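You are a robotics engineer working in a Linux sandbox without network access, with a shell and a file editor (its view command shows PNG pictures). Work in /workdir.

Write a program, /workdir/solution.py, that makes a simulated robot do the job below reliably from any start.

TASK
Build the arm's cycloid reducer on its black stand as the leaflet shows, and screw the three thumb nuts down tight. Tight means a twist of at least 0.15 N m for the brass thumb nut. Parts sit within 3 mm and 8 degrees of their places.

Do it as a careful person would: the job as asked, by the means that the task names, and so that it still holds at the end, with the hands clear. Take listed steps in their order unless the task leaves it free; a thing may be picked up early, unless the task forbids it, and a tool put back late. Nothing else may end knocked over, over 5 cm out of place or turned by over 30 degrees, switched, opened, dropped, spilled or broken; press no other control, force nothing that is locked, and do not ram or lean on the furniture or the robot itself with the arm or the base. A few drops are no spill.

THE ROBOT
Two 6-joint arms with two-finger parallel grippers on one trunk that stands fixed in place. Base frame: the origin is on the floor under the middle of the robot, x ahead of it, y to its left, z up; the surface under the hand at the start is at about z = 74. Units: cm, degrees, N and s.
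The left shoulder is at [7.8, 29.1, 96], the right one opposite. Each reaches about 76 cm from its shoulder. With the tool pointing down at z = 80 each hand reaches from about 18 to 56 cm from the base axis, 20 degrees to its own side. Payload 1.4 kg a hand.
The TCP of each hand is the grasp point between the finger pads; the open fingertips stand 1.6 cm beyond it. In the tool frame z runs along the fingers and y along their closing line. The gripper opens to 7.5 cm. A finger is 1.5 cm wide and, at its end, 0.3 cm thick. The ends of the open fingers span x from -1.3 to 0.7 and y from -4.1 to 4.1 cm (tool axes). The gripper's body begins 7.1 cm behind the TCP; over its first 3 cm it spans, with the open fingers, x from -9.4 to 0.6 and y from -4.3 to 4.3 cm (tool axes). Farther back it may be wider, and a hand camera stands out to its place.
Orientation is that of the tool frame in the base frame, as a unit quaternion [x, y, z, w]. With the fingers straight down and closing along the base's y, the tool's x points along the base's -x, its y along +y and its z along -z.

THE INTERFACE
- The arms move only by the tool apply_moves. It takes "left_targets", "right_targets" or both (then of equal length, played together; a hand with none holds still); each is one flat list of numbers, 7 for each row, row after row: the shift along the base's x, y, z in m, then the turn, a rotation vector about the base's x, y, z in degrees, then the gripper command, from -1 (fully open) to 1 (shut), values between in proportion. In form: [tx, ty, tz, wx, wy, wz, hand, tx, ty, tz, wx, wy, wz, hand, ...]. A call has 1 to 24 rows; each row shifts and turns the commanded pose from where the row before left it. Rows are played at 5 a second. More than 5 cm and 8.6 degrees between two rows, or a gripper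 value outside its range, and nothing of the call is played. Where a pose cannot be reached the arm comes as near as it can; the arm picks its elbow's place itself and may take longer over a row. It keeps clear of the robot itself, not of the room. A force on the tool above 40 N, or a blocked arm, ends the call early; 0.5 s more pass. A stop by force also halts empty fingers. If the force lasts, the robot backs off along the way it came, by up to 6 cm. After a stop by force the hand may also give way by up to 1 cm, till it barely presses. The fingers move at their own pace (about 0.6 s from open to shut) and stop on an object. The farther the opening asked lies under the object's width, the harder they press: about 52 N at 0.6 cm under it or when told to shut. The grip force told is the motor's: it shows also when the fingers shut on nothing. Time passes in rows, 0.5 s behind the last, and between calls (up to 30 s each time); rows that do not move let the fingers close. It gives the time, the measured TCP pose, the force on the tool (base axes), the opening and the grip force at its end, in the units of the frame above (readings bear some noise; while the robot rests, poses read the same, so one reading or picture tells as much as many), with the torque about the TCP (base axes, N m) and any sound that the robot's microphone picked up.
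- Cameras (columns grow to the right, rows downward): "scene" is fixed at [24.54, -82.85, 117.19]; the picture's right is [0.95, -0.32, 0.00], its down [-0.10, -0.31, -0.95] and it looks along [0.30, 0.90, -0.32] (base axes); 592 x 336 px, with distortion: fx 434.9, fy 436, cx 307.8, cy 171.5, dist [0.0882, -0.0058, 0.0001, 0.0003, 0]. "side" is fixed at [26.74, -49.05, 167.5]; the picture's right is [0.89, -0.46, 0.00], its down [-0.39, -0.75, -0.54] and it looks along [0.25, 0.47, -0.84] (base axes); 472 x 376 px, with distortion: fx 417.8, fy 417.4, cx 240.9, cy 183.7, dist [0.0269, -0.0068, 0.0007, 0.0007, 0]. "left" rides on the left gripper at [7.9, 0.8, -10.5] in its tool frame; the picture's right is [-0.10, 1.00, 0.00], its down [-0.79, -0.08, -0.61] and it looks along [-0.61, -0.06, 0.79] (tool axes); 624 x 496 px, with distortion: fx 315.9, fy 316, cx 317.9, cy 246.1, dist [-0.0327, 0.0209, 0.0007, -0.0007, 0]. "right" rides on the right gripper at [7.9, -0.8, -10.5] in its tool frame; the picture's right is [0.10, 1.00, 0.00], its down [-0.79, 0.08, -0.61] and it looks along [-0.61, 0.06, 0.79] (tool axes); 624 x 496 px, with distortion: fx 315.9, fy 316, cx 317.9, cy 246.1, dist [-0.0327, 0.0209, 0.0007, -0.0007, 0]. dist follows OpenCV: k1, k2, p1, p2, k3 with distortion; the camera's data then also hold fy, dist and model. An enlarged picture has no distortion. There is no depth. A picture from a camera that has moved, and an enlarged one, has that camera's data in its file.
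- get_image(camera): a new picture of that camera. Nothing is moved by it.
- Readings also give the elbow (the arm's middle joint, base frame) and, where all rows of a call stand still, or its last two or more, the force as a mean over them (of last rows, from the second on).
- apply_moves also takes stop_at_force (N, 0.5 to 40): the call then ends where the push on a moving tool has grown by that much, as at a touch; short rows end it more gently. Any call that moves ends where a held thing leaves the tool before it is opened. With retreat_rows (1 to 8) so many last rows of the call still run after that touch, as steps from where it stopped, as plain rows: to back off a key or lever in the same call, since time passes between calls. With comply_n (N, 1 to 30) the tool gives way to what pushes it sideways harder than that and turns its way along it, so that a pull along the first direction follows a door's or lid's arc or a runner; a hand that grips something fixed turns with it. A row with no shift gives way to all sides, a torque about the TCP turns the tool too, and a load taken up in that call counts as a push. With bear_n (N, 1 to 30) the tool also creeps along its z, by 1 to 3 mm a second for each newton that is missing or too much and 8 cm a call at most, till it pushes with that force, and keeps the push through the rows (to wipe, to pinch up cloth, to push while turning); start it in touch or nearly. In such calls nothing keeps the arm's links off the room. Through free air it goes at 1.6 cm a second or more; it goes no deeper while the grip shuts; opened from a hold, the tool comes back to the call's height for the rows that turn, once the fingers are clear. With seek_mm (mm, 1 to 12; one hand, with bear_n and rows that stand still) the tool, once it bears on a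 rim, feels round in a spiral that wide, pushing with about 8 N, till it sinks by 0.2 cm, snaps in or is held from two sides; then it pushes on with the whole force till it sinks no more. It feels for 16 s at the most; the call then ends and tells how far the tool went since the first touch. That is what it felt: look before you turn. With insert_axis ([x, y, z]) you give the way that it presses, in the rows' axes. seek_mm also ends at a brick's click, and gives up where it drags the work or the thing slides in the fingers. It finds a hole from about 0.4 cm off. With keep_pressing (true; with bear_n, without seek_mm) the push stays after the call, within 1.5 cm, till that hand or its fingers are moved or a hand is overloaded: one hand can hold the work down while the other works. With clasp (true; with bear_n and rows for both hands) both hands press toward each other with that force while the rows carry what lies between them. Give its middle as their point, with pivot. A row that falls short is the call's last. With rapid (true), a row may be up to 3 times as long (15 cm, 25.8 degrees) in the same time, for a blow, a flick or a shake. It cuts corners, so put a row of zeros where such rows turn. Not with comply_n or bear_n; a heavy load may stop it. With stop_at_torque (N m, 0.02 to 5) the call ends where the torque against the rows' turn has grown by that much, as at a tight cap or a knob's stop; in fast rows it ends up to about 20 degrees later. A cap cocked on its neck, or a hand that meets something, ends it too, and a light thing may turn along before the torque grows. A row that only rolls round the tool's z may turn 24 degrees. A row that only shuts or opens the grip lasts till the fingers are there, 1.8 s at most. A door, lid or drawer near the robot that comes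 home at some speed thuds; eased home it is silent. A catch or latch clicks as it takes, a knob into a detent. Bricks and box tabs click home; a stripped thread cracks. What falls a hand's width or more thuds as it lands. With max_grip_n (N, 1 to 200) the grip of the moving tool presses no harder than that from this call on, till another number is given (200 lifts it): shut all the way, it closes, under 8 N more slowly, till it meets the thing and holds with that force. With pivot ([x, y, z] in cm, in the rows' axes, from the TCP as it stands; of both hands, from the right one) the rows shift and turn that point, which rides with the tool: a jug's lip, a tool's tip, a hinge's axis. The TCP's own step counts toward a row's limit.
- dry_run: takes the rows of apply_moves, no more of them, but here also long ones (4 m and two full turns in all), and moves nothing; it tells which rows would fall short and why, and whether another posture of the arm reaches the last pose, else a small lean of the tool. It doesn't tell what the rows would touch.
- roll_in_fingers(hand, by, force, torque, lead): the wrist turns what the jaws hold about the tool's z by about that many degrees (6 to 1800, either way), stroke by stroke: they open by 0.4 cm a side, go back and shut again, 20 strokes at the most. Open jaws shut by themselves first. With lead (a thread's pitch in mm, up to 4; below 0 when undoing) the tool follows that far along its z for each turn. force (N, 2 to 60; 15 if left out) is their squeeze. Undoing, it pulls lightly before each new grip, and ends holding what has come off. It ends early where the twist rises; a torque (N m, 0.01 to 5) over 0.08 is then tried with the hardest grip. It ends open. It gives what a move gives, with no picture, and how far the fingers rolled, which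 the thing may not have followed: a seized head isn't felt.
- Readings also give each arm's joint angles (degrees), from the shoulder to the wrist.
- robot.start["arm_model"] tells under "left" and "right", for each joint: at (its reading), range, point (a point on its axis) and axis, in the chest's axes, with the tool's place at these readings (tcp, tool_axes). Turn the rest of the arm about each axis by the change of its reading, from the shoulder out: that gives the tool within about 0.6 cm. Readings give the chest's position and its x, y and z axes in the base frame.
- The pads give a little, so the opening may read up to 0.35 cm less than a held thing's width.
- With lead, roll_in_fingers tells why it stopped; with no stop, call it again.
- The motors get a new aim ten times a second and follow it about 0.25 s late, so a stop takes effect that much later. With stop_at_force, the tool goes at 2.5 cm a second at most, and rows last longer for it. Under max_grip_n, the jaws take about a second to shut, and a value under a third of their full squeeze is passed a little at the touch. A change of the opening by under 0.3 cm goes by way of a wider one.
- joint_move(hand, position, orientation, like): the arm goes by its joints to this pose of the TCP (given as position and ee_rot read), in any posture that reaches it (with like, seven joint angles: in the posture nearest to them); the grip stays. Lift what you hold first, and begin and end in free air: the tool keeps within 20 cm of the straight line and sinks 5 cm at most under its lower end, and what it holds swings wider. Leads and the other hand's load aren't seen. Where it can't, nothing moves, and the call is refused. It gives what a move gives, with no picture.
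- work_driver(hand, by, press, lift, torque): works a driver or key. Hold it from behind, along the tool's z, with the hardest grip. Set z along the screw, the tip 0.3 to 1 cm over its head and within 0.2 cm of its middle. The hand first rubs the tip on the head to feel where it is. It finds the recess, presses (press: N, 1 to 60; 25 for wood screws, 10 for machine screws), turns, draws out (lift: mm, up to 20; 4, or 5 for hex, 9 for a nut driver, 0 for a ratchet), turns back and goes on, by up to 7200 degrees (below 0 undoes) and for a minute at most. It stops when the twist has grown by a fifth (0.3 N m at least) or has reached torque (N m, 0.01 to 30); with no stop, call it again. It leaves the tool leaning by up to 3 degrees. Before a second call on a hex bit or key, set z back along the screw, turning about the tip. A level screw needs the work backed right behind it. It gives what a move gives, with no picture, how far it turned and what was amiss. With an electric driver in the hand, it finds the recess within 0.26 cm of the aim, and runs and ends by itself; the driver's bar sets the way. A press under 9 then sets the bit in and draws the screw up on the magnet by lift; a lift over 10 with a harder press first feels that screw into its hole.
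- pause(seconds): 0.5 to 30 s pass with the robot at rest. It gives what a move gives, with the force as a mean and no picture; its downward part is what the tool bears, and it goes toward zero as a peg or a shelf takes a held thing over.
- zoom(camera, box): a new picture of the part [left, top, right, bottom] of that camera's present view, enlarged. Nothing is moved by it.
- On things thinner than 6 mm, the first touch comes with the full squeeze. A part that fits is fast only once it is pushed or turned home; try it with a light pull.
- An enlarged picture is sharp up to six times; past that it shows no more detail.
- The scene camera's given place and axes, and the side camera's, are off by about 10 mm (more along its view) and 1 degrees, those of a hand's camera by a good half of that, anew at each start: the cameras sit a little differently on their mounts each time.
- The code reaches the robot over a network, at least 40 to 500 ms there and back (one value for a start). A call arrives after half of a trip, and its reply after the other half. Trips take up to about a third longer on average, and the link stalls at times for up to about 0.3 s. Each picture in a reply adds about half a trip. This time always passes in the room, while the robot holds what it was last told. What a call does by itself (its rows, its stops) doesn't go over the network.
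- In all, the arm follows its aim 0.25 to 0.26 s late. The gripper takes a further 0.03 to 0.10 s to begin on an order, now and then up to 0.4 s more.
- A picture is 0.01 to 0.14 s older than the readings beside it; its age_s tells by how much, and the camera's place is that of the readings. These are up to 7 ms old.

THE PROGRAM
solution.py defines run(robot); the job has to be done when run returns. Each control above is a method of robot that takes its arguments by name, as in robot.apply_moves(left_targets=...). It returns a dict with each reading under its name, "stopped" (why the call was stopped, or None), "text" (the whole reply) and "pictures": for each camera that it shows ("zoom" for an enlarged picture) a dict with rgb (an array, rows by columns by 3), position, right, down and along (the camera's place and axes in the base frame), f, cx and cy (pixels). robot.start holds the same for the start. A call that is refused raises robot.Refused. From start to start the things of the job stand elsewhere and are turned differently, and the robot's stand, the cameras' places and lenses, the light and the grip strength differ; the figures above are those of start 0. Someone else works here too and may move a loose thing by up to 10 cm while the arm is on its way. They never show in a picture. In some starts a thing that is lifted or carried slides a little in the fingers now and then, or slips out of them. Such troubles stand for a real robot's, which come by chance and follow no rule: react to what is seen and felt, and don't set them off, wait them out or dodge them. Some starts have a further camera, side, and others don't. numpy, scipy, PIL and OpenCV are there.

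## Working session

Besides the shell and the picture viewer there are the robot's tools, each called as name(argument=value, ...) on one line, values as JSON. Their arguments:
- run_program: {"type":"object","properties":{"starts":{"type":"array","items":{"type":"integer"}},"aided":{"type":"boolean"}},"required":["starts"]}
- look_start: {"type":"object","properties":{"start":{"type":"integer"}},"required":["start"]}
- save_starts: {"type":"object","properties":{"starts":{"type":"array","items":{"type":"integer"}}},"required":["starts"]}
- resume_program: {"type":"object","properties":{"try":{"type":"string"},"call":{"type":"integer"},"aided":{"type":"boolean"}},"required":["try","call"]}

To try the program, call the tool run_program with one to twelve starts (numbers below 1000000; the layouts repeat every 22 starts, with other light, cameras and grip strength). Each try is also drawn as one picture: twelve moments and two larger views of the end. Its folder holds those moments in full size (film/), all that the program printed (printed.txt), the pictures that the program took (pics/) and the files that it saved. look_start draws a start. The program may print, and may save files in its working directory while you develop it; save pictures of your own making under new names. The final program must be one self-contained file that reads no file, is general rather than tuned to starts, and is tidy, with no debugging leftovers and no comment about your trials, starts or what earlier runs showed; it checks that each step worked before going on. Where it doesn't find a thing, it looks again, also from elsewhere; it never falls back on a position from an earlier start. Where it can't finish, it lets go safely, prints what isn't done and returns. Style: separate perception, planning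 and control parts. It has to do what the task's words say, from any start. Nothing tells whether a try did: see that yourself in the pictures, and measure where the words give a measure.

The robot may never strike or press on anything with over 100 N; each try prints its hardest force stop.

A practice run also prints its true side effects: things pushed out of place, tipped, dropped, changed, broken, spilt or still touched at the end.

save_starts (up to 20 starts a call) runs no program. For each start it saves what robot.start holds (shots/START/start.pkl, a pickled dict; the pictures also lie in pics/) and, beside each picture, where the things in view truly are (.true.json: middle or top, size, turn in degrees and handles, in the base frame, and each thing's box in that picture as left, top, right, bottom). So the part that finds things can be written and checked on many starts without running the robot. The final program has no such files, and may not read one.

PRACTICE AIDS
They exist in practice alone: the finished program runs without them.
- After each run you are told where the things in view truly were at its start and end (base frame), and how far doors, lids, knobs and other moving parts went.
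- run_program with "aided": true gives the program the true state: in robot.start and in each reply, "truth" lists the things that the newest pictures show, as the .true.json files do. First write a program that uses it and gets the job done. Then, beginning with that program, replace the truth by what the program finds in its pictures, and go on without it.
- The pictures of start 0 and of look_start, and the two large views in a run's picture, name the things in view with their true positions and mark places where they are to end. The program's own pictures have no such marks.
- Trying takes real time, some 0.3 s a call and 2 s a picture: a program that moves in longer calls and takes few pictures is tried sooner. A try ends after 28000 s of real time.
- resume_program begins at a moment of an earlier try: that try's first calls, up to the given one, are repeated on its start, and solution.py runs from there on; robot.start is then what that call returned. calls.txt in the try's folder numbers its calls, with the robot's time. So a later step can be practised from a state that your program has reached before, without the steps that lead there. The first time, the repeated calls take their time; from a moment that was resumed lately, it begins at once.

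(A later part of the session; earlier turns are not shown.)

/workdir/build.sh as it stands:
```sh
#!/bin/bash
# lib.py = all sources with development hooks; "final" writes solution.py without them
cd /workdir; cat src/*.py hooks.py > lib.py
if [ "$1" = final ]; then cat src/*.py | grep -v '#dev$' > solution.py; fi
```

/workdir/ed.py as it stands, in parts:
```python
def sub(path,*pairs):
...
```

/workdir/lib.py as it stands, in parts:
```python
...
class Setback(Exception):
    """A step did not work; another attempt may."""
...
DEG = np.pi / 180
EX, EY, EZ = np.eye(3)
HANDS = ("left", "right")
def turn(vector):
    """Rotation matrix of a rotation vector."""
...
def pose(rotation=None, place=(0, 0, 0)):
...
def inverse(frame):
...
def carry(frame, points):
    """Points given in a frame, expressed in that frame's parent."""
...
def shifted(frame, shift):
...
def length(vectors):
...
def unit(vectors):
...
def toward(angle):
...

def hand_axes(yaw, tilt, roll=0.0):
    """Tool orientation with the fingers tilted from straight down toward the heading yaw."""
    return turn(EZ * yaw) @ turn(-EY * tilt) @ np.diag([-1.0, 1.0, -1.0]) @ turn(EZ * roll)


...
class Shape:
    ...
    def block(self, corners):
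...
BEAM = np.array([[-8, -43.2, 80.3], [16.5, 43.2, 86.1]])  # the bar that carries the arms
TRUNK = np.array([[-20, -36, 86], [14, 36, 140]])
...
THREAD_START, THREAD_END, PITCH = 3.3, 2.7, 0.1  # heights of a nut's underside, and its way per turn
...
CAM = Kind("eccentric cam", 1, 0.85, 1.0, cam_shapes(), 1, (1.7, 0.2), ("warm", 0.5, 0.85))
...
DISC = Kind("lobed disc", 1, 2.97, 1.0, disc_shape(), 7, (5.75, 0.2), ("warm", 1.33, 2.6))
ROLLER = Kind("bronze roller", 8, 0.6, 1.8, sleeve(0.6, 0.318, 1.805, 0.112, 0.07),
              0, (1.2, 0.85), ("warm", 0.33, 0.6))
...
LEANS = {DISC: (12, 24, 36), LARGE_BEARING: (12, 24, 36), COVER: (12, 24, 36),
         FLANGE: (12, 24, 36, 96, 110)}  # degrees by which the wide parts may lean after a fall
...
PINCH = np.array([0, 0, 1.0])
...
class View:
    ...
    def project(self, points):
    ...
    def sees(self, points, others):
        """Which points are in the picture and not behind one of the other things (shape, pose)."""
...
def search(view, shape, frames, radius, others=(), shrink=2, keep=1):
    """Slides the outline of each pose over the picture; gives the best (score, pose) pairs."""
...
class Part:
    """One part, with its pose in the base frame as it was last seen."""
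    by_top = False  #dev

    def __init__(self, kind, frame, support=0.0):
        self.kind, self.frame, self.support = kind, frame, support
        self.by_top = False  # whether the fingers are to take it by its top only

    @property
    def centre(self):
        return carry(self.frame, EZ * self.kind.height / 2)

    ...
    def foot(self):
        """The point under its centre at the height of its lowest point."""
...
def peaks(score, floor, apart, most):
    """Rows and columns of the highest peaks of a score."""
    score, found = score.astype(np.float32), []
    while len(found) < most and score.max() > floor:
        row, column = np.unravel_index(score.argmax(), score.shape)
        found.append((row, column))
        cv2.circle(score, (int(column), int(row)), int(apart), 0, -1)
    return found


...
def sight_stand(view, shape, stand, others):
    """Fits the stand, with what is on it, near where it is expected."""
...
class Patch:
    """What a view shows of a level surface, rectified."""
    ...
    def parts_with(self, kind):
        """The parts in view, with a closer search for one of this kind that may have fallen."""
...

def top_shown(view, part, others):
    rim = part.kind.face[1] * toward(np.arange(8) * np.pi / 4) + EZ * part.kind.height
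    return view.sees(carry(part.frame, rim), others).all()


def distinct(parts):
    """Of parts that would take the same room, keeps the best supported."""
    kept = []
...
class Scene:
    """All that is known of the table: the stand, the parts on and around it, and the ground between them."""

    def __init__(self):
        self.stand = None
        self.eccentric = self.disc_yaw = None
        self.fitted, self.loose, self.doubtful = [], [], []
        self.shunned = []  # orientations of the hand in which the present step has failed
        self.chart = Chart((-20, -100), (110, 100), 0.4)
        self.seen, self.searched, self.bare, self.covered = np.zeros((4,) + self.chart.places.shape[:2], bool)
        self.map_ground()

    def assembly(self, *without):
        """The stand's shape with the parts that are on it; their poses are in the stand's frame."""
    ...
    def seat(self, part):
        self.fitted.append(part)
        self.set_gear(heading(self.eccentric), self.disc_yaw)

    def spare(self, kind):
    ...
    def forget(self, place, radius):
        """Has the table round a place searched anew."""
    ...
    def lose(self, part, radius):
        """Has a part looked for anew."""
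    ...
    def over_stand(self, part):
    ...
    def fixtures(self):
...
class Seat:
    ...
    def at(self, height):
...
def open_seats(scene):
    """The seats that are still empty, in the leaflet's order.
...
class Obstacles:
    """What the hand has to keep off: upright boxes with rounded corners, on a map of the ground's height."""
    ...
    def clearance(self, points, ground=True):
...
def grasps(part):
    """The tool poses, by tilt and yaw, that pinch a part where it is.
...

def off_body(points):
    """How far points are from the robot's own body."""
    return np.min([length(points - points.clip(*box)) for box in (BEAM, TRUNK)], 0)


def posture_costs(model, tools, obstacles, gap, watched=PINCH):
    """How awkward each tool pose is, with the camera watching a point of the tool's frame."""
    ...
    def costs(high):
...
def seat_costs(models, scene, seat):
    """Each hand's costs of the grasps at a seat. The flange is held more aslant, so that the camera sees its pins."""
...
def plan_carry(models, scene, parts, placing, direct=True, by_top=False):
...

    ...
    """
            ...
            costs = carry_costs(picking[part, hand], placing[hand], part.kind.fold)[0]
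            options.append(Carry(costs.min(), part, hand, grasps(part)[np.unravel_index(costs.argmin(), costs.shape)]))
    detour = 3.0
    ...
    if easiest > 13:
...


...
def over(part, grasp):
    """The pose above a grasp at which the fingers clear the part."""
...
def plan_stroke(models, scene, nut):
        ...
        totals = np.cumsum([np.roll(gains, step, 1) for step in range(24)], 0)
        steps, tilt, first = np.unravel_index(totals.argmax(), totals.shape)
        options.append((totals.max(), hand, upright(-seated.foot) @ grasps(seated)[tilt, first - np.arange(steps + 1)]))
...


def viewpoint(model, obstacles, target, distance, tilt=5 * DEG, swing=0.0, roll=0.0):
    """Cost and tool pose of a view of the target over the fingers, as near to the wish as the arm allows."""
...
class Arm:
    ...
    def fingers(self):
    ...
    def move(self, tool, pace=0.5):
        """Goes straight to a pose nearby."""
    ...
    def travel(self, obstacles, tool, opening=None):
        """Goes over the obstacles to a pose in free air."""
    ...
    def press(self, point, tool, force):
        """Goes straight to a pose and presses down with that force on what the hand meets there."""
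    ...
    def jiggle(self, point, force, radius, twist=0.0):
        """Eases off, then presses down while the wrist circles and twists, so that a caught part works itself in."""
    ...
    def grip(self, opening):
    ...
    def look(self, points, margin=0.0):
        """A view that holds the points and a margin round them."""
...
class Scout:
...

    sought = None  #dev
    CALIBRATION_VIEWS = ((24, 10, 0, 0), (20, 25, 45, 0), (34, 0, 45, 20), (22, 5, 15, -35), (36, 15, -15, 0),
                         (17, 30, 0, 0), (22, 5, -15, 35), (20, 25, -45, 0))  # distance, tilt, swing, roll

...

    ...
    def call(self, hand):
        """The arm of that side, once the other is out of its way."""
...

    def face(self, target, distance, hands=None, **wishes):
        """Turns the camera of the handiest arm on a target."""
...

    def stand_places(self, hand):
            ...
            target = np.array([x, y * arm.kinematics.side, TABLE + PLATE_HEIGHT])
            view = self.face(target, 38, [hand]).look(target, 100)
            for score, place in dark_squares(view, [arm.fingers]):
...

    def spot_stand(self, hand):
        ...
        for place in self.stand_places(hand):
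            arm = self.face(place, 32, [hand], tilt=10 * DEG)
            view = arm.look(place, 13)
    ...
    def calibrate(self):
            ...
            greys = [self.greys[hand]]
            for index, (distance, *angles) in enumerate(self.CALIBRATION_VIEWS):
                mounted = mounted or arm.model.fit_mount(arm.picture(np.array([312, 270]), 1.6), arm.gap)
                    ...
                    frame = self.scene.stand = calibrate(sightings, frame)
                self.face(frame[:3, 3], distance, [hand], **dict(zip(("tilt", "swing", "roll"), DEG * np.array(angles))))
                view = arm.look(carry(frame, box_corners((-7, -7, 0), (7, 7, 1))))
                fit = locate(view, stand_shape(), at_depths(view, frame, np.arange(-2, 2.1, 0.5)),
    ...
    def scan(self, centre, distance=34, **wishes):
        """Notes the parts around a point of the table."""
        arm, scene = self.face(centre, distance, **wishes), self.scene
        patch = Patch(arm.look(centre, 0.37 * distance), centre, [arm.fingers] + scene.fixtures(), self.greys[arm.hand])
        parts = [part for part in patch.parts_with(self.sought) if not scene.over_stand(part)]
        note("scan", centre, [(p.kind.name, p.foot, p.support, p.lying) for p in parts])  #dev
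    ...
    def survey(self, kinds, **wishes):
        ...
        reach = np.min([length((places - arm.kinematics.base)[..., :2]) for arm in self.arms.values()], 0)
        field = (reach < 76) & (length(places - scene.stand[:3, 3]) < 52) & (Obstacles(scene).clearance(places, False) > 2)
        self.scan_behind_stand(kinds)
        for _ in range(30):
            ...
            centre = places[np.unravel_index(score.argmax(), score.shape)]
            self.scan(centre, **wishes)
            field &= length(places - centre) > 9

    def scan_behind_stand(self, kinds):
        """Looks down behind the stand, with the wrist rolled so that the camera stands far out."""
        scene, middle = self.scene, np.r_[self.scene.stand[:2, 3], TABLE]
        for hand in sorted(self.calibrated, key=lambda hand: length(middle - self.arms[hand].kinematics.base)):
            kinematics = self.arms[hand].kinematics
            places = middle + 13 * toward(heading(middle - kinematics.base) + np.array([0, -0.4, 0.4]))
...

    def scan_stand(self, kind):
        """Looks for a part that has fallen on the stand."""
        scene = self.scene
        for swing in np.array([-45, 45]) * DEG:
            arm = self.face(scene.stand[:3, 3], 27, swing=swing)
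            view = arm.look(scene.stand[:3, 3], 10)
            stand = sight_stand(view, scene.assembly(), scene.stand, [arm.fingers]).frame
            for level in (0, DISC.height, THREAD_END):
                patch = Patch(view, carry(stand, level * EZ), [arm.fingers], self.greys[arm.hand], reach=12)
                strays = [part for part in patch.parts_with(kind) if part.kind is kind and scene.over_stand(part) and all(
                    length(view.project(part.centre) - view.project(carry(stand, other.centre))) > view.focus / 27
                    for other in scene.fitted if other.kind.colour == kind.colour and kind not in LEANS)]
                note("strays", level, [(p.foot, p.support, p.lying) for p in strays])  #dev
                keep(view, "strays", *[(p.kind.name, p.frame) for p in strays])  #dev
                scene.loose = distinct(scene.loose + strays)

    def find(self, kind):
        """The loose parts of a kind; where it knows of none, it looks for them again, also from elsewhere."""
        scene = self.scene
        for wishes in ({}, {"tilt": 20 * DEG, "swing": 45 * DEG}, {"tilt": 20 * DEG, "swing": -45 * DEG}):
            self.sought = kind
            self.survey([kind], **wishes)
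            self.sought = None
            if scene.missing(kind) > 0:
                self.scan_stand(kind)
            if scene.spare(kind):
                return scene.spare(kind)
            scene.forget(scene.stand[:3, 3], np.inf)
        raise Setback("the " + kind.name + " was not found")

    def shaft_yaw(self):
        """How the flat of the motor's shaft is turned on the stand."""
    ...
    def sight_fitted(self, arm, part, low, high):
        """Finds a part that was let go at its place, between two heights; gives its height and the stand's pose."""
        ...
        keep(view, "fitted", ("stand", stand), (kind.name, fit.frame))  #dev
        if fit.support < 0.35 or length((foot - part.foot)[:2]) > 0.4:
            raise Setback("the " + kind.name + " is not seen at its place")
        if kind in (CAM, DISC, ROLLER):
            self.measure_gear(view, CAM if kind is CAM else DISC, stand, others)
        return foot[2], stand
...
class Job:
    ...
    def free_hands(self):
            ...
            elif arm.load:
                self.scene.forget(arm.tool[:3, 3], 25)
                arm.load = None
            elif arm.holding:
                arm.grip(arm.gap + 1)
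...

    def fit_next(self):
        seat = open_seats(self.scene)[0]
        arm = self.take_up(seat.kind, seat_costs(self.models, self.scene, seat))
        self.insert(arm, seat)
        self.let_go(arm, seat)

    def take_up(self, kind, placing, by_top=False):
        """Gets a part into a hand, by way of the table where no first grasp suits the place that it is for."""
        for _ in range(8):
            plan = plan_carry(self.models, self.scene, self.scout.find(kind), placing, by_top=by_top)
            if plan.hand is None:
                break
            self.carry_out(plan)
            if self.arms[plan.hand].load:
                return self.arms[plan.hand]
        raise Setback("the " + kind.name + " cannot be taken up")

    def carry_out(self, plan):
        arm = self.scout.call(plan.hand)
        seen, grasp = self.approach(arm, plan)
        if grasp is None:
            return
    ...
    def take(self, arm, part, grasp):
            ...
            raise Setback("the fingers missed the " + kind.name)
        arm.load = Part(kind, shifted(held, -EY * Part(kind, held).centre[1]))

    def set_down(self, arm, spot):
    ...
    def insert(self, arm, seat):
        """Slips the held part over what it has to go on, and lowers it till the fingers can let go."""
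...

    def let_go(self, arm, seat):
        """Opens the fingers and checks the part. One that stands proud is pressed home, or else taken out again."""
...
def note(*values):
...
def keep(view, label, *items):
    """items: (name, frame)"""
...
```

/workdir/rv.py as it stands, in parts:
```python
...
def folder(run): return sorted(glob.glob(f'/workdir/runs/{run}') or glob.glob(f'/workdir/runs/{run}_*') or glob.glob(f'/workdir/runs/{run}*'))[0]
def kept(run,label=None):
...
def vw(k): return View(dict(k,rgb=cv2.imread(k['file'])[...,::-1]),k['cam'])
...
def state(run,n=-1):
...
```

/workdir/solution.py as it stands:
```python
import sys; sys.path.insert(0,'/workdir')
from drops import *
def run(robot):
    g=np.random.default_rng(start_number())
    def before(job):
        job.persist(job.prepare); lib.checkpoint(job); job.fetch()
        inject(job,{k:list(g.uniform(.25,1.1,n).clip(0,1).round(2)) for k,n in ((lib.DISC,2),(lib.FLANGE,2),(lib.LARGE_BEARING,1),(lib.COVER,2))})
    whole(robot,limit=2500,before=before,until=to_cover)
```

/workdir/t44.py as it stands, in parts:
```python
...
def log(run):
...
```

```bash
cd /workdir; grep -A14 -m1 'STOPPED' runs/030_start51*/notes.txt | cut -c1-330; grep -c STOPPED runs/030_start51*/notes.txt; grep -h 'would meet' runs/0[12]*/notes.txt | cut -c1-150 | sort | uniq -c | sort -rn | head -5; cat t44.py | head -20
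```

```text
c107 p45 t284 STOPPED time: 284.4
left_position: [25.1, 56.4, 99.16]
left_ee_rot: [-0.439, 0.891, 0.054, 0.103]
left_force: [1.2, 1.9, 0.9]
left_ft_torque: [0.04, -0.06, -0.09]
left_finger_gap: 7.5
left_grip_force: 0.0
left_joint angles: [-53.9, 9.0, 0.0, 91.4, 66.2, 90.0, -1.4]
left_elbow: [9.59, 34.89, 122.1]
right_position: [0.73, 21.06, 98.81]
right_ee_rot: [-0.604, 0.753, 0.16, 0.205]
right_force: [-1.7, 13.4, 4.1]
right_ft_torque: [-0.1, 0.02, 0.02]
right_finger_gap: 7.5
right_grip_force: 0.0
8
      1 right hand out of reach, approached as far as the arm can: row 9 (row 9: the arm would meet the robot's body; short by 0.8 cm and 0.0 degrees)
      1 right hand out of reach, approached as far as the arm can: row 5 (row 5: the arm would meet the robot's body; short by 1.0 cm and 0.0 degrees)
      1 right hand out of reach, approached as far as the arm can: row 4 (row 4: the arm would meet the robot's body; short by 3.3 cm and 6.0 degrees)
      1 right hand out of reach, approached as far as the arm can: row 4 (row 4: the arm would meet the robot's body; short by 0.5 cm and 0.0 degrees)
      1 right hand out of reach, approached as far as the arm can: row 16 (row 16: the arm would meet the robot's body; short by 0.6 cm and 0.0 degrees)
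from rv import *
def log(run):
    L=[]
    with open(folder(run)+'/log.pkl','rb') as f:
        while True:
            try: L.append(pickle.load(f))
            except EOFError: return L
if __name__=='__main__':
    run='020_start28'; job=state(run,348); sc=job.scene; arm=job.arms['right']; L=log(run)
    print(sc.stand[:3,3],heading(sc.stand[:,0])/DEG)
    for c in (344,346):
        arm._read(L[c][2]); print(c,arm.joints/DEG,(inverse(sc.stand)@arm.tool)[:3,3],(inverse(sc.stand)@arm.held)[:3,3],carry(inverse(sc.stand),arm.model.camera(arm.joints)[:3,3]),arm.gap)
    print(np.array(L[346][1]['right_targets']).reshape(-1,7)*[100,100,100,1,1,1,1]); print(L[346][2]['text'][-600:]); print(arm.model.errors[:6]/DEG)
```

```bash
cd /workdir; cat t64.py; python t64.py 01 02 2>&1 | cut -c1-260 | tail -30; grep -h ' fitted ' runs/029_*/notes.txt | python -c "
import sys,re,collections,numpy as np
d=collections.defaultdict(list)
for l in sys.stdin:
    m=re.search(r'fitted (.*?) (\d\.\d+) ',l); d[m[1]].append(float(m[2]))
for k,v in d.items(): print(k,len(v),np.percentile(v,[0,5,50,100]).round(2))"
```

```text
import glob,sys,re
for d in sorted(sum((glob.glob('/workdir/runs/%s_*'%p) for p in sys.argv[1:]),[])):
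    try: L=open(d+'/notes.txt').read().split('\n')
    except: continue
    kind=None;ev=[]
    for i,l in enumerate(L):
        w=l.split(' ',3)
        if len(w)<4: continue
        if w[3].startswith('pick '): kind=w[3][5:].split(' moved')[0]; first=True
        if w[3].startswith('gripped'): tg=int(w[2][1:]); cg=int(w[0][1:])
        if w[3].startswith('load '):
            v=re.findall(r'\(([^)]*)\)',l); s=[float(x) for x in v[0].split()]; r=[float(x) for x in v[1].split()]
            m=sum(x*x for x in s)**.5; a=sum(x*x for x in r)**.5
            if (not first and m>.15) or (first and (abs(s[2])>.35)): ev.append('%s slid%s %s %.2f %.0fdeg'%(w[2],'0' if first else '',kind.split()[-2],m,a))
            first=False
        if 'SETBACK' in l and ('left the tool' in l or 'sit well' in l): ev.append('%s %s %s +%ds +%dc'%(w[2],'DROP' if 'left the' in l else 'BAD',kind.split()[-2],int(w[2][1:])-tg,int(w[0][1:])-cg))
    if ev: print(d.split('/')[-1],'; '.join(ev))
eccentric cam 12 [0.74 0.74 0.79 0.93]
small red bearing 12 [0.6  0.64 0.78 0.82]
lobed disc 12 [0.7  0.7  0.77 0.83]
bronze roller 95 [0.52 0.62 0.72 0.84]
output flange 11 [0.75 0.76 0.8  0.84]
large black bearing 11 [0.69 0.72 0.8  0.83]
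white spacer 33 [0.59 0.61 0.72 0.8 ]
cover 9 [0.64 0.66 0.7  0.76]
brass thumb nut 463 [0.55 0.59 0.67 0.9 ]
```

```bash
cd /workdir; python t64.py 01? 02? 2>&1 | cut -c1-300 | grep -E 'DROP|slid ' | tail -20; ls runs | cut -d_ -f1 | uniq -c | tail -14 | tr '\n' ';'
```

```text
014_start0 t346 slid nut 0.23 0deg; t379 slid nut 0.29 1deg; t466 slid nut 0.39 1deg; t501 slid nut 0.99 14deg
014_start2 t178 slid nut 0.21 1deg; t194 slid nut 0.16 0deg; t210 slid nut 0.23 1deg; t226 slid nut 0.24 0deg; t241 slid nut 0.20 1deg; t341 slid nut 0.22 0deg; t357 slid nut 0.30 1deg; t368 slid nut 0.23 0deg
014_start3 t290 slid cover 0.22 3deg; t367 slid nut 0.17 0deg; t384 slid nut 0.18 1deg; t400 slid nut 0.22 1deg; t433 slid nut 0.19 1deg; t444 slid nut 0.26 0deg
017_start19 t279 DROP disc +4s +2c; t341 DROP disc +8s +4c; t935 DROP cover +7s +4c
017_start4 t941 slid cover 0.49 3deg
017_start9 t239 slid0 cam 0.77 8deg; t250 slid cam 1.17 10deg; t253 slid cam 0.23 17deg
020_start28 t641 slid0 flange 0.64 0deg; t645 slid flange 0.89 16deg; t645 BAD flange +6s +5c
020_start37 t825 DROP flange +4s +3c
029_start36 t393 DROP disc +6s +3c; t452 DROP disc +2s +1c; t1275 DROP cover +11s +4c
029_start42 t385 slid flange 0.39 5deg
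029_start54 t1404 slid flange 0.21 3deg
029_start62 t758 slid flange 0.57 1deg
029_start65 t1577 DROP roller +5s +3c; t1715 slid0 roller 0.59 0deg; t1715 BAD roller +2s +2c
     12 017;      6 018;      4 019;     12 020;      1 021;      1 022;      1 023;      1 024;      1 025;      1 026;      1 027;      9 028;     12 029;      6 030;
```

```bash
cd /workdir; cat > e4.py <<'EOF'
from ed import *
# wide parts may be partly hidden
block('36','def top_shown','''
def top_shown(view, part, others):
    """Whether enough of a part's top is in view to trust its fit; a wide part that fits well may be partly hidden."""
    rim = part.kind.face[1] * toward(np.arange(8) * np.pi / 4) + EZ * part.kind.height
    hidden = 1 - view.sees(carry(part.frame, rim), others).mean()
    return not hidden or (part.kind in LEANS and hidden < 0.4 and part.support > 0.52 + 0.25 * hidden)
''')
block('40','def off_body','''
def off_body(points):
    """How far points are from the robot's own body; negative inside it."""
    beyond = [np.maximum(low - points, points - high) for low, high in (BEAM, TRUNK)]
    return np.min([length(part.clip(0)) + part.max(-1).clip(None, 0) for part in beyond], 0)
''')
sub('10','def hand_axes(','''def lowest(costs):
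    """The index of the lowest entry of an array."""
    return np.unravel_index(costs.argmin(), costs.shape)


def hand_axes(''')
import re
for f in ('40_plan','55_scout'):
    p='/workdir/src/%s.py'%f; s=open(p).read()
    s=s.replace('np.unravel_index(costs.argmin(), costs.shape)','lowest(costs)').replace('np.unravel_index(totals.argmax(), totals.shape)','lowest(-totals)').replace('np.unravel_index(score.argmax(), score.shape)','lowest(-score)')
    open(p,'w').write(s)
block('55','def face','''
    def outlook(self, target, distance, hands=None, **wishes):
        """The cost, the hand and its pose for the handiest view of a target."""
        obstacles, options = Obstacles(self.scene), []
        for hand, farther in itertools.product(hands or self.calibrated, (1, 1.25, 1.6, 2.2, 3)):
            cost, tool = viewpoint(self.arms[hand].model, obstacles, target, farther * distance, **wishes)
            options.append((cost + 3 * (hand not in self.working) + 8 * (farther - 1), hand, tool))
        return min(options, key=lambda option: option[0])

    def face(self, target, distance, bound=np.inf, **wishes):
        """Turns the camera of the handiest arm on a target and gives that arm, unless the cost exceeds the bound."""
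        cost, hand, tool = self.outlook(target, distance, **wishes)
        note("face", hand, cost, target)  #dev
        if cost > bound:
            return None
        arm = self.call(hand)
        arm.travel(Obstacles(self.scene), tool)
        return arm
''')
EOF
python e4.py; ./build.sh; cat > t66.py <<'EOF'
from rv import *
import lib,re
lib.note=lambda *a:None
for d in sorted(glob.glob('runs/029_*'))+glob.glob('runs/030_start51*'):
    run=os.path.basename(d); job=state(run,0); out=[]
    for k in kept(run,'scan'):
        c=k['items'][0][1][:3,3]; job.scout.working=set(HANDS); cost,h,t=job.scout.outlook(c,34)
        if cost>6: out.append('%s %.0f %s'%(h[0],cost,c[:2].round(0)))
    print(run,out)
for c in ((0,36),(-5,38),(3,20),(19,0),(19,20),(19,30),(19,40),(10,45.5),(-10,40),(-11,30)):
    cost,h,t=job.scout.outlook(np.r_[c,74.],34); print(c,h,round(cost,1),t[:3,3].round(0))
EOF
python t66.py 2>&1 | cut -c1-250
```

```text
029_start24 []
029_start25 []
029_start30 ['r 6 [65. -4.]', 'r 6 [65. -4.]', 'r 6 [65. -4.]', 'r 6 [65. -4.]']
029_start34 []
029_start36 ['l 6 [69.  6.]', 'r 7 [69. -7.]', 'r 7 [69. -4.]', 'l 6 [69.  6.]', 'l 6 [69.  6.]', 'r 7 [69. -7.]', 'l 6 [69.  6.]', 'r 7 [69. -7.]', 'l 6 [69.  6.]', 'r 7 [69. -7.]', 'l 6 [69.  6.]', 'r 7 [69. -7.]', 'r 7 [69. -6.]', 'l 7 [69.  5.]',
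029_start42 []
029_start50 ['r 6 [ 72. -10.]', 'r 6 [ 72. -10.]', 'r 6 [ 72. -10.]', 'r 6 [ 72. -10.]', 'r 6 [ 72. -10.]', 'r 6 [ 72. -10.]', 'r 6 [ 72. -10.]', 'r 6 [ 72. -10.]', 'r 6 [ 76. -16.]']
029_start53 ['r 7 [66. -3.]', 'r 7 [66. -3.]']
029_start54 ['r 6 [70. -7.]', 'l 6 [72. 52.]']
029_start59 ['r 6 [ 71. -10.]']
029_start62 []
029_start65 ['l 7 [67.  2.]', 'l 6 [68.  3.]']
030_start51 ['l 14 [-10.  35.]', 'l 7 [71. 46.]']
(0, 36) left 10.6 [-3. 44. 96.]
(-5, 38) left 9.9 [-9. 45. 96.]
(3, 20) right 22.4 [20.  5. 94.]
(19, 0) left 7.7 [23.  9. 95.]
(19, 20) left 3.7 [22. 17. 97.]
(19, 30) left 4.3 [25. 31. 97.]
(19, 40) left 3.0 [22. 43. 97.]
(10, 45.5) left 1.6 [10. 48. 97.]
(-10, 40) left 6.5 [-14.  45.  97.]
(-11, 30) right 31.8 [22. 12. 94.]
```

```bash
cd /workdir; cat > e5.py <<'EOF'
from ed import *
sub('55','self.face(target, 38, [hand])','self.face(target, 38, hands=[hand])',
 'self.face(place, 32, [hand], tilt','self.face(place, 32, hands=[hand], tilt',
 '''                self.face(frame[:3, 3], distance, [hand], **dict(zip(("tilt", "swing", "roll"), DEG * np.array(angles))))
''','''                self.face(frame[:3, 3], distance, hands=[hand], tilt=tilt * DEG, swing=swing * DEG, roll=roll * DEG)
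''','for index, (distance, *angles) in','for index, (distance, tilt, swing, roll) in',
 '''        arm, scene = self.face(centre, distance, **wishes), self.scene
        patch = Patch(arm.look(centre, 0.37 * distance), centre, [arm.fingers] + scene.fixtures(), self.greys[arm.hand])
''','''        arm, scene = self.face(centre, distance, bound=12, **wishes), self.scene
        if arm is None:
            return
        view = arm.look(centre, 0.37 * distance)
        patch = Patch(view, centre, [arm.fingers] + scene.fixtures(), self.greys[arm.hand])
''',
 '''        field = (reach < 76) & (length(places - scene.stand[:3, 3]) < 52) & (Obstacles(scene).clearance(places, False) > 2)
''','''        field = (reach < 76) & (length(places - scene.stand[:3, 3]) < 52) & ~scene.barred
        field &= Obstacles(scene).clearance(places, ground=False) > 2
''',
 '''            self.scan(centre, **wishes)
            field &= length(places - centre) > 9
''','''            field &= length(places - centre) > 9
            try:
                self.scan(centre, **wishes)
            except Setback:
                scene.barred |= length(places - centre) < 9
                raise
''',
 '''    sought = None  #dev
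''','')
sub('36','''        self.seen, self.searched, self.bare, self.covered = np.zeros((4,) + self.chart.places.shape[:2], bool)
''','''        self.seen, self.searched, self.bare, self.covered = np.zeros((4,) + self.chart.places.shape[:2], bool)
        self.barred = np.zeros_like(self.seen)  # where the arm has failed to look
''','''        self.shunned = []  #''','''        self.strewn = False  # whether a part may have been left or lost on the stand
        self.shunned = []  #''','''    by_top = False  #dev
''','','''    """All that is known of the table: the stand, the parts on and around it, and the ground between them."""
''','''    """All that is known of the table: the stand, the parts on and around it, and the ground between them."""
    barred, strewn = np.False_, False  #dev
''')
block('55','def scan_stand','''
    def scan_stand(self, kind):
        """Looks for a part that has fallen on the stand."""
        scene, distance = self.scene, 30
        alike = [part.centre for part in scene.fitted if part.kind.colour == kind.colour and kind not in LEANS]
        for swing in np.array([-45, 45]) * DEG:
            arm = self.face(scene.stand[:3, 3], distance, swing=swing)
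            view = arm.look(scene.stand[:3, 3], 11)
            stand = sight_stand(view, scene.assembly(), scene.stand, [arm.fingers]).frame
            taken = view.project(carry(stand, np.reshape(alike, (-1, 3))))
            for level in (0, DISC.height, THREAD_END):
                patch = Patch(view, carry(stand, level * EZ), [arm.fingers], self.greys[arm.hand], reach=12)
                found = [part for part in patch.parts_with(kind) if part.kind is kind
                         and (length(taken - view.project(part.centre)) > view.focus / distance).all()]
                note("strays", level, [(p.foot, p.support, p.lying) for p in found])  #dev
                keep(view, "strays", *[(p.kind.name, p.frame) for p in found])  #dev
                strays = [Part(kind, scene.stand @ inverse(stand) @ part.frame, part.support) for part in found]
                scene.loose = distinct(scene.loose + [part for part in strays if scene.over_stand(part)])

    def is_in(self, seat):
        """Whether a part is seen to have entered a seat, from both sides."""
        for swing in np.array([-45, 45]) * DEG:
            arm = self.face(carry(self.scene.stand, seat.frame[:3, 3]), 24, tilt=15 * DEG, swing=swing)
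            try:
                height, _ = self.sight_fitted(arm, Part(seat.kind, seat.frame), seat.height, seat.entry + 0.2)
            except Setback:
                return False
            if height > seat.entry - 0.4:
                return False
        return True
''')
sub('55','if fit.support < 0.35 or length((foot','if fit.support < 0.42 or length((foot',
 '        if kind in (CAM, DISC, ROLLER):\n','        if kind is ROLLER or kind in (CAM, DISC) and foot[2] < low + 0.6:\n')
block('60','def fit_next','''
    def fit_next(self):
        scene, seat = self.scene, open_seats(self.scene)[0]
        placing = seat_costs(self.models, scene, seat)
        if scene.strewn and self.scout.is_in(seat):
            return self.see_home(*self.go_over(seat, placing), seat)
        if scene.strewn:
            self.scout.scan_stand(seat.kind)
            scene.strewn = False
        arm = self.take_up(seat.kind, placing)
        self.insert(arm, seat)
        self.see_home(arm, self.let_go(arm), seat)

    def go_over(self, seat, placing):
        """Takes an empty hand over a seat; gives the arm, and how the seat's part would sit in its fingers."""
        hand = min(placing, key=lambda hand: placing[hand].min())
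        part = Part(seat.kind, self.scene.stand @ seat.at(seat.release))
        grasp, arm = grasps(part)[lowest(placing[hand])], self.scout.call(hand)
        arm.travel(Obstacles(self.scene), over(part, grasp), seat.kind.width + 0.7)
        return arm, inverse(grasp) @ part.frame
''')
block('60','def let_go','''
    def let_go(self, arm):
        """Opens the fingers over the stand; gives how the part sat in them."""
        load = arm.load
        self.write_off(arm)
        arm.grip(load.kind.width + 0.7)
        return load.frame

    def write_off(self, arm):
        """Notes that a hand no longer holds its part, which may now be anywhere near."""
        self.scene.forget(arm.tool[:3, 3], 22)
        self.scene.strewn |= length((arm.tool - self.scene.stand)[:2, 3]) < 16
        arm.load = None

    def see_home(self, arm, held, seat):
        """Checks a part in its seat. One that stands proud is pressed home, or else taken out again."""
        kind, part = seat.kind, Part(seat.kind, seat.frame)
        top = kind.height - kind.grip_height
        for force in (4, 10, None):
            arm.move(self.scene.stand @ seat.at(seat.release + top + 1.2) @ inverse(held))
            height, stand = self.scout.sight_fitted(arm, part, seat.height, seat.entry + 0.2)
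            if height < seat.height + 0.17:
                return self.scene.seat(part)
            if force:
                arm.grip(sum(kind.face) - 0.3)
                arm.press(arm.tool[:3, 3], stand @ seat.at(seat.height + top) @ inverse(held), force)
                arm.jiggle(arm.tool[:3, 3], force, 0.08, 0.1 / kind.radius)
        arm.grip(kind.width + 0.7)
        self.take(arm, Part(kind, stand @ seat.at(height)), stand @ seat.at(max(height, seat.release)) @ inverse(held))
        self.scene.strewn = False
        raise Setback("the " + kind.name + " does not go home")
''')
sub('60','''                self.scene.forget(arm.tool[:3, 3], 25)
                arm.load = None
''','''                self.write_off(arm)
''','''                return self.arms[plan.hand]
        raise Setback''','''                return self.arms[plan.hand]
        for part in self.scene.spare(kind):
            self.scene.lose(part, 10)
        raise Setback''',
'''        arm.load = Part(kind, shifted(held, -EY * Part(kind, held).centre[1]))
''','''        if part.lying:  # the pads turn it square to them
            square = turn(np.cross(held[:3, 2], unit(held[:3, 2] * (1, 0, 1))))
            held = pose(square, PINCH) @ shifted(held, -PINCH)
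        arm.load = Part(kind, shifted(held, -EY * Part(kind, held).centre[1]))
''')
sub('36','''        self.fitted.append(part)
''','''        self.fitted.append(part)
        self.strewn = False
''')
EOF
python e5.py; ./build.sh; cp solution.py sol_drops.py; ./build.sh final; python chk.py; awk 'length>120{print FILENAME": "FNR": "length}' solution.py
```

```text
unused def __lt__
unused attr index
2470 lines; long: 6
solution.py: 974: 121
solution.py: 1114: 121
solution.py: 1462: 121
solution.py: 1806: 121
solution.py: 2060: 126
solution.py: 2071: 122
```

```bash
cd /workdir; cat > t67.py <<'EOF'
from rv import *
from t44 import log
import lib,re,collections,types
res=collections.defaultdict(list); last=[]
lib.note=lambda *a: last.append(a) if a[0]=='fitted' else None
for run in sys.argv[1:]:
    ks={k['n']:k for k in kept(run,'fitted')}; zs=[l for l in log(run) if l[0]=='zoom']
    for l in open(folder(run)+'/notes.txt'):
        m=re.match(r'c(\d+) p(\d+) t\d+ checkpoint',l)
        if not m or int(m[2]) not in ks: continue
        job=state(run,int(m[1])); seats=open_seats(job.scene)
        if not seats: continue
        k=ks[int(m[2])]; v=vw(k); hand=zs[k['n']-1][1]['camera']; seat=seats[0]
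        arm=types.SimpleNamespace(look=lambda *a:v,fingers=job.arms[hand].fingers)
        if not v.sees(carry(job.scene.stand,[seat.frame[:3,3]+EZ*seat.kind.height]),[arm.fingers]).all(): continue
        try: job.scout.sight_fitted(arm,Part(seat.kind,seat.frame),seat.height,seat.entry+.2)
        except Setback: pass
        res[seat.kind.name].append(round(float(last[-1][2]),2))
for k,v in res.items(): print(k,len(v),sorted(v)[-6:])
EOF
python t67.py 029_start24 029_start25 029_start30 029_start53 029_start54 029_start34 2>&1 | tail -12
```

```text
small red bearing 6 [0.04, 0.04, 0.04, 0.04, 0.05, 0.06]
lobed disc 6 [0.05, 0.06, 0.07, 0.07, 0.07, 0.08]
bronze roller 37 [0.19, 0.19, 0.2, 0.23, 0.24, 0.44]
output flange 5 [0.09, 0.1, 0.11, 0.11, 0.25]
large black bearing 6 [0.04, 0.05, 0.07, 0.08, 0.08, 0.13]
white spacer 3 [0.08, 0.11, 0.34]
cover 5 [0.15, 0.17, 0.18, 0.18, 0.18]
brass thumb nut 3 [0.02, 0.14, 0.22]
```

```bash
cd /workdir; for d in runs/029_*; do echo "$(basename $d) $(tail -1 $d/notes.txt | cut -d' ' -f1-3): $(grep SETBACK $d/notes.txt | cut -d' ' -f5- | cut -c1-60 | uniq -c | tr -s ' ' | tr '\n' ';')"; done | cut -c1-420; cat sol_whole.py
```

```text
029_start24 c926 p236 t1892:  1 left hand out of reach, approached as far as the arm can; 1 the eccentric cam is not where it was;
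029_start25 c895 p246 t1643:  1 the bronze roller is not where it was;
029_start30 c975 p265 t1810:  1 the eccentric cam is not where it was;
029_start34 c892 p239 t1649: 
029_start36 c1582 p571 t3963:  1 stopped in row 12 (left hand): the held thing left the tool;; 1 stopped in row 4 (right hand): the held thing left the tool;; 1 the bronze roller cannot be lined up; 1 stopped in row 10 (left hand): the held thing left the tool;; 2 the hand is held up as it slides the cover; 2 the cover is not where it was; 1 a pose is out of reach; 1 the cover is not where it was; 1 a pose is out of 
029_start42 c484 p150 t1175:  1 the output flange is not where it was; 8 the bronze roller is not where it was;
029_start50 c847 p255 t1932:  1 the cover is not where it was; 3 the hand is held up as it slides the cover; 1 the cover is not where it was; 2 the hand is held up as it slides the cover; 1 the cover is not where it was; 1 the lobed disc is not where it was; 1 the bronze roller is not where it was; 8 the hand is held up as it slides the cover;
029_start53 c1013 p261 t2508:  1 the bronze roller is not where it was;
029_start54 c1083 p307 t2555:  1 the eccentric cam is not where it was; 1 the fingers do not get down to the small red bearing;
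029_start59 c889 p249 t1800: 
029_start62 c970 p265 t1901:  1 the fingers do not get down to the brass thumb nut; 1 the bronze roller is not where it was;
029_start65 c1646 p362 t3698:  2 the bronze roller is not where it was; 2 the output flange is not where it was; 1 stopped in row 11 (right hand): the held thing left the tool; 1 the bronze roller does not sit well in the fingers;
import sys; sys.path.insert(0,'/workdir')
from devrun import *
def run(robot): whole(robot,limit=7000)
```

```bash
cd /workdir; ./build.sh; cp sol_whole.py solution.py; rm -rf src_031; cp -r src src_031; df -h /workdir | tail -1; du -sh runs
```

```text
/dev/vda        252G   13G   69G  15% /
11G	runs
```

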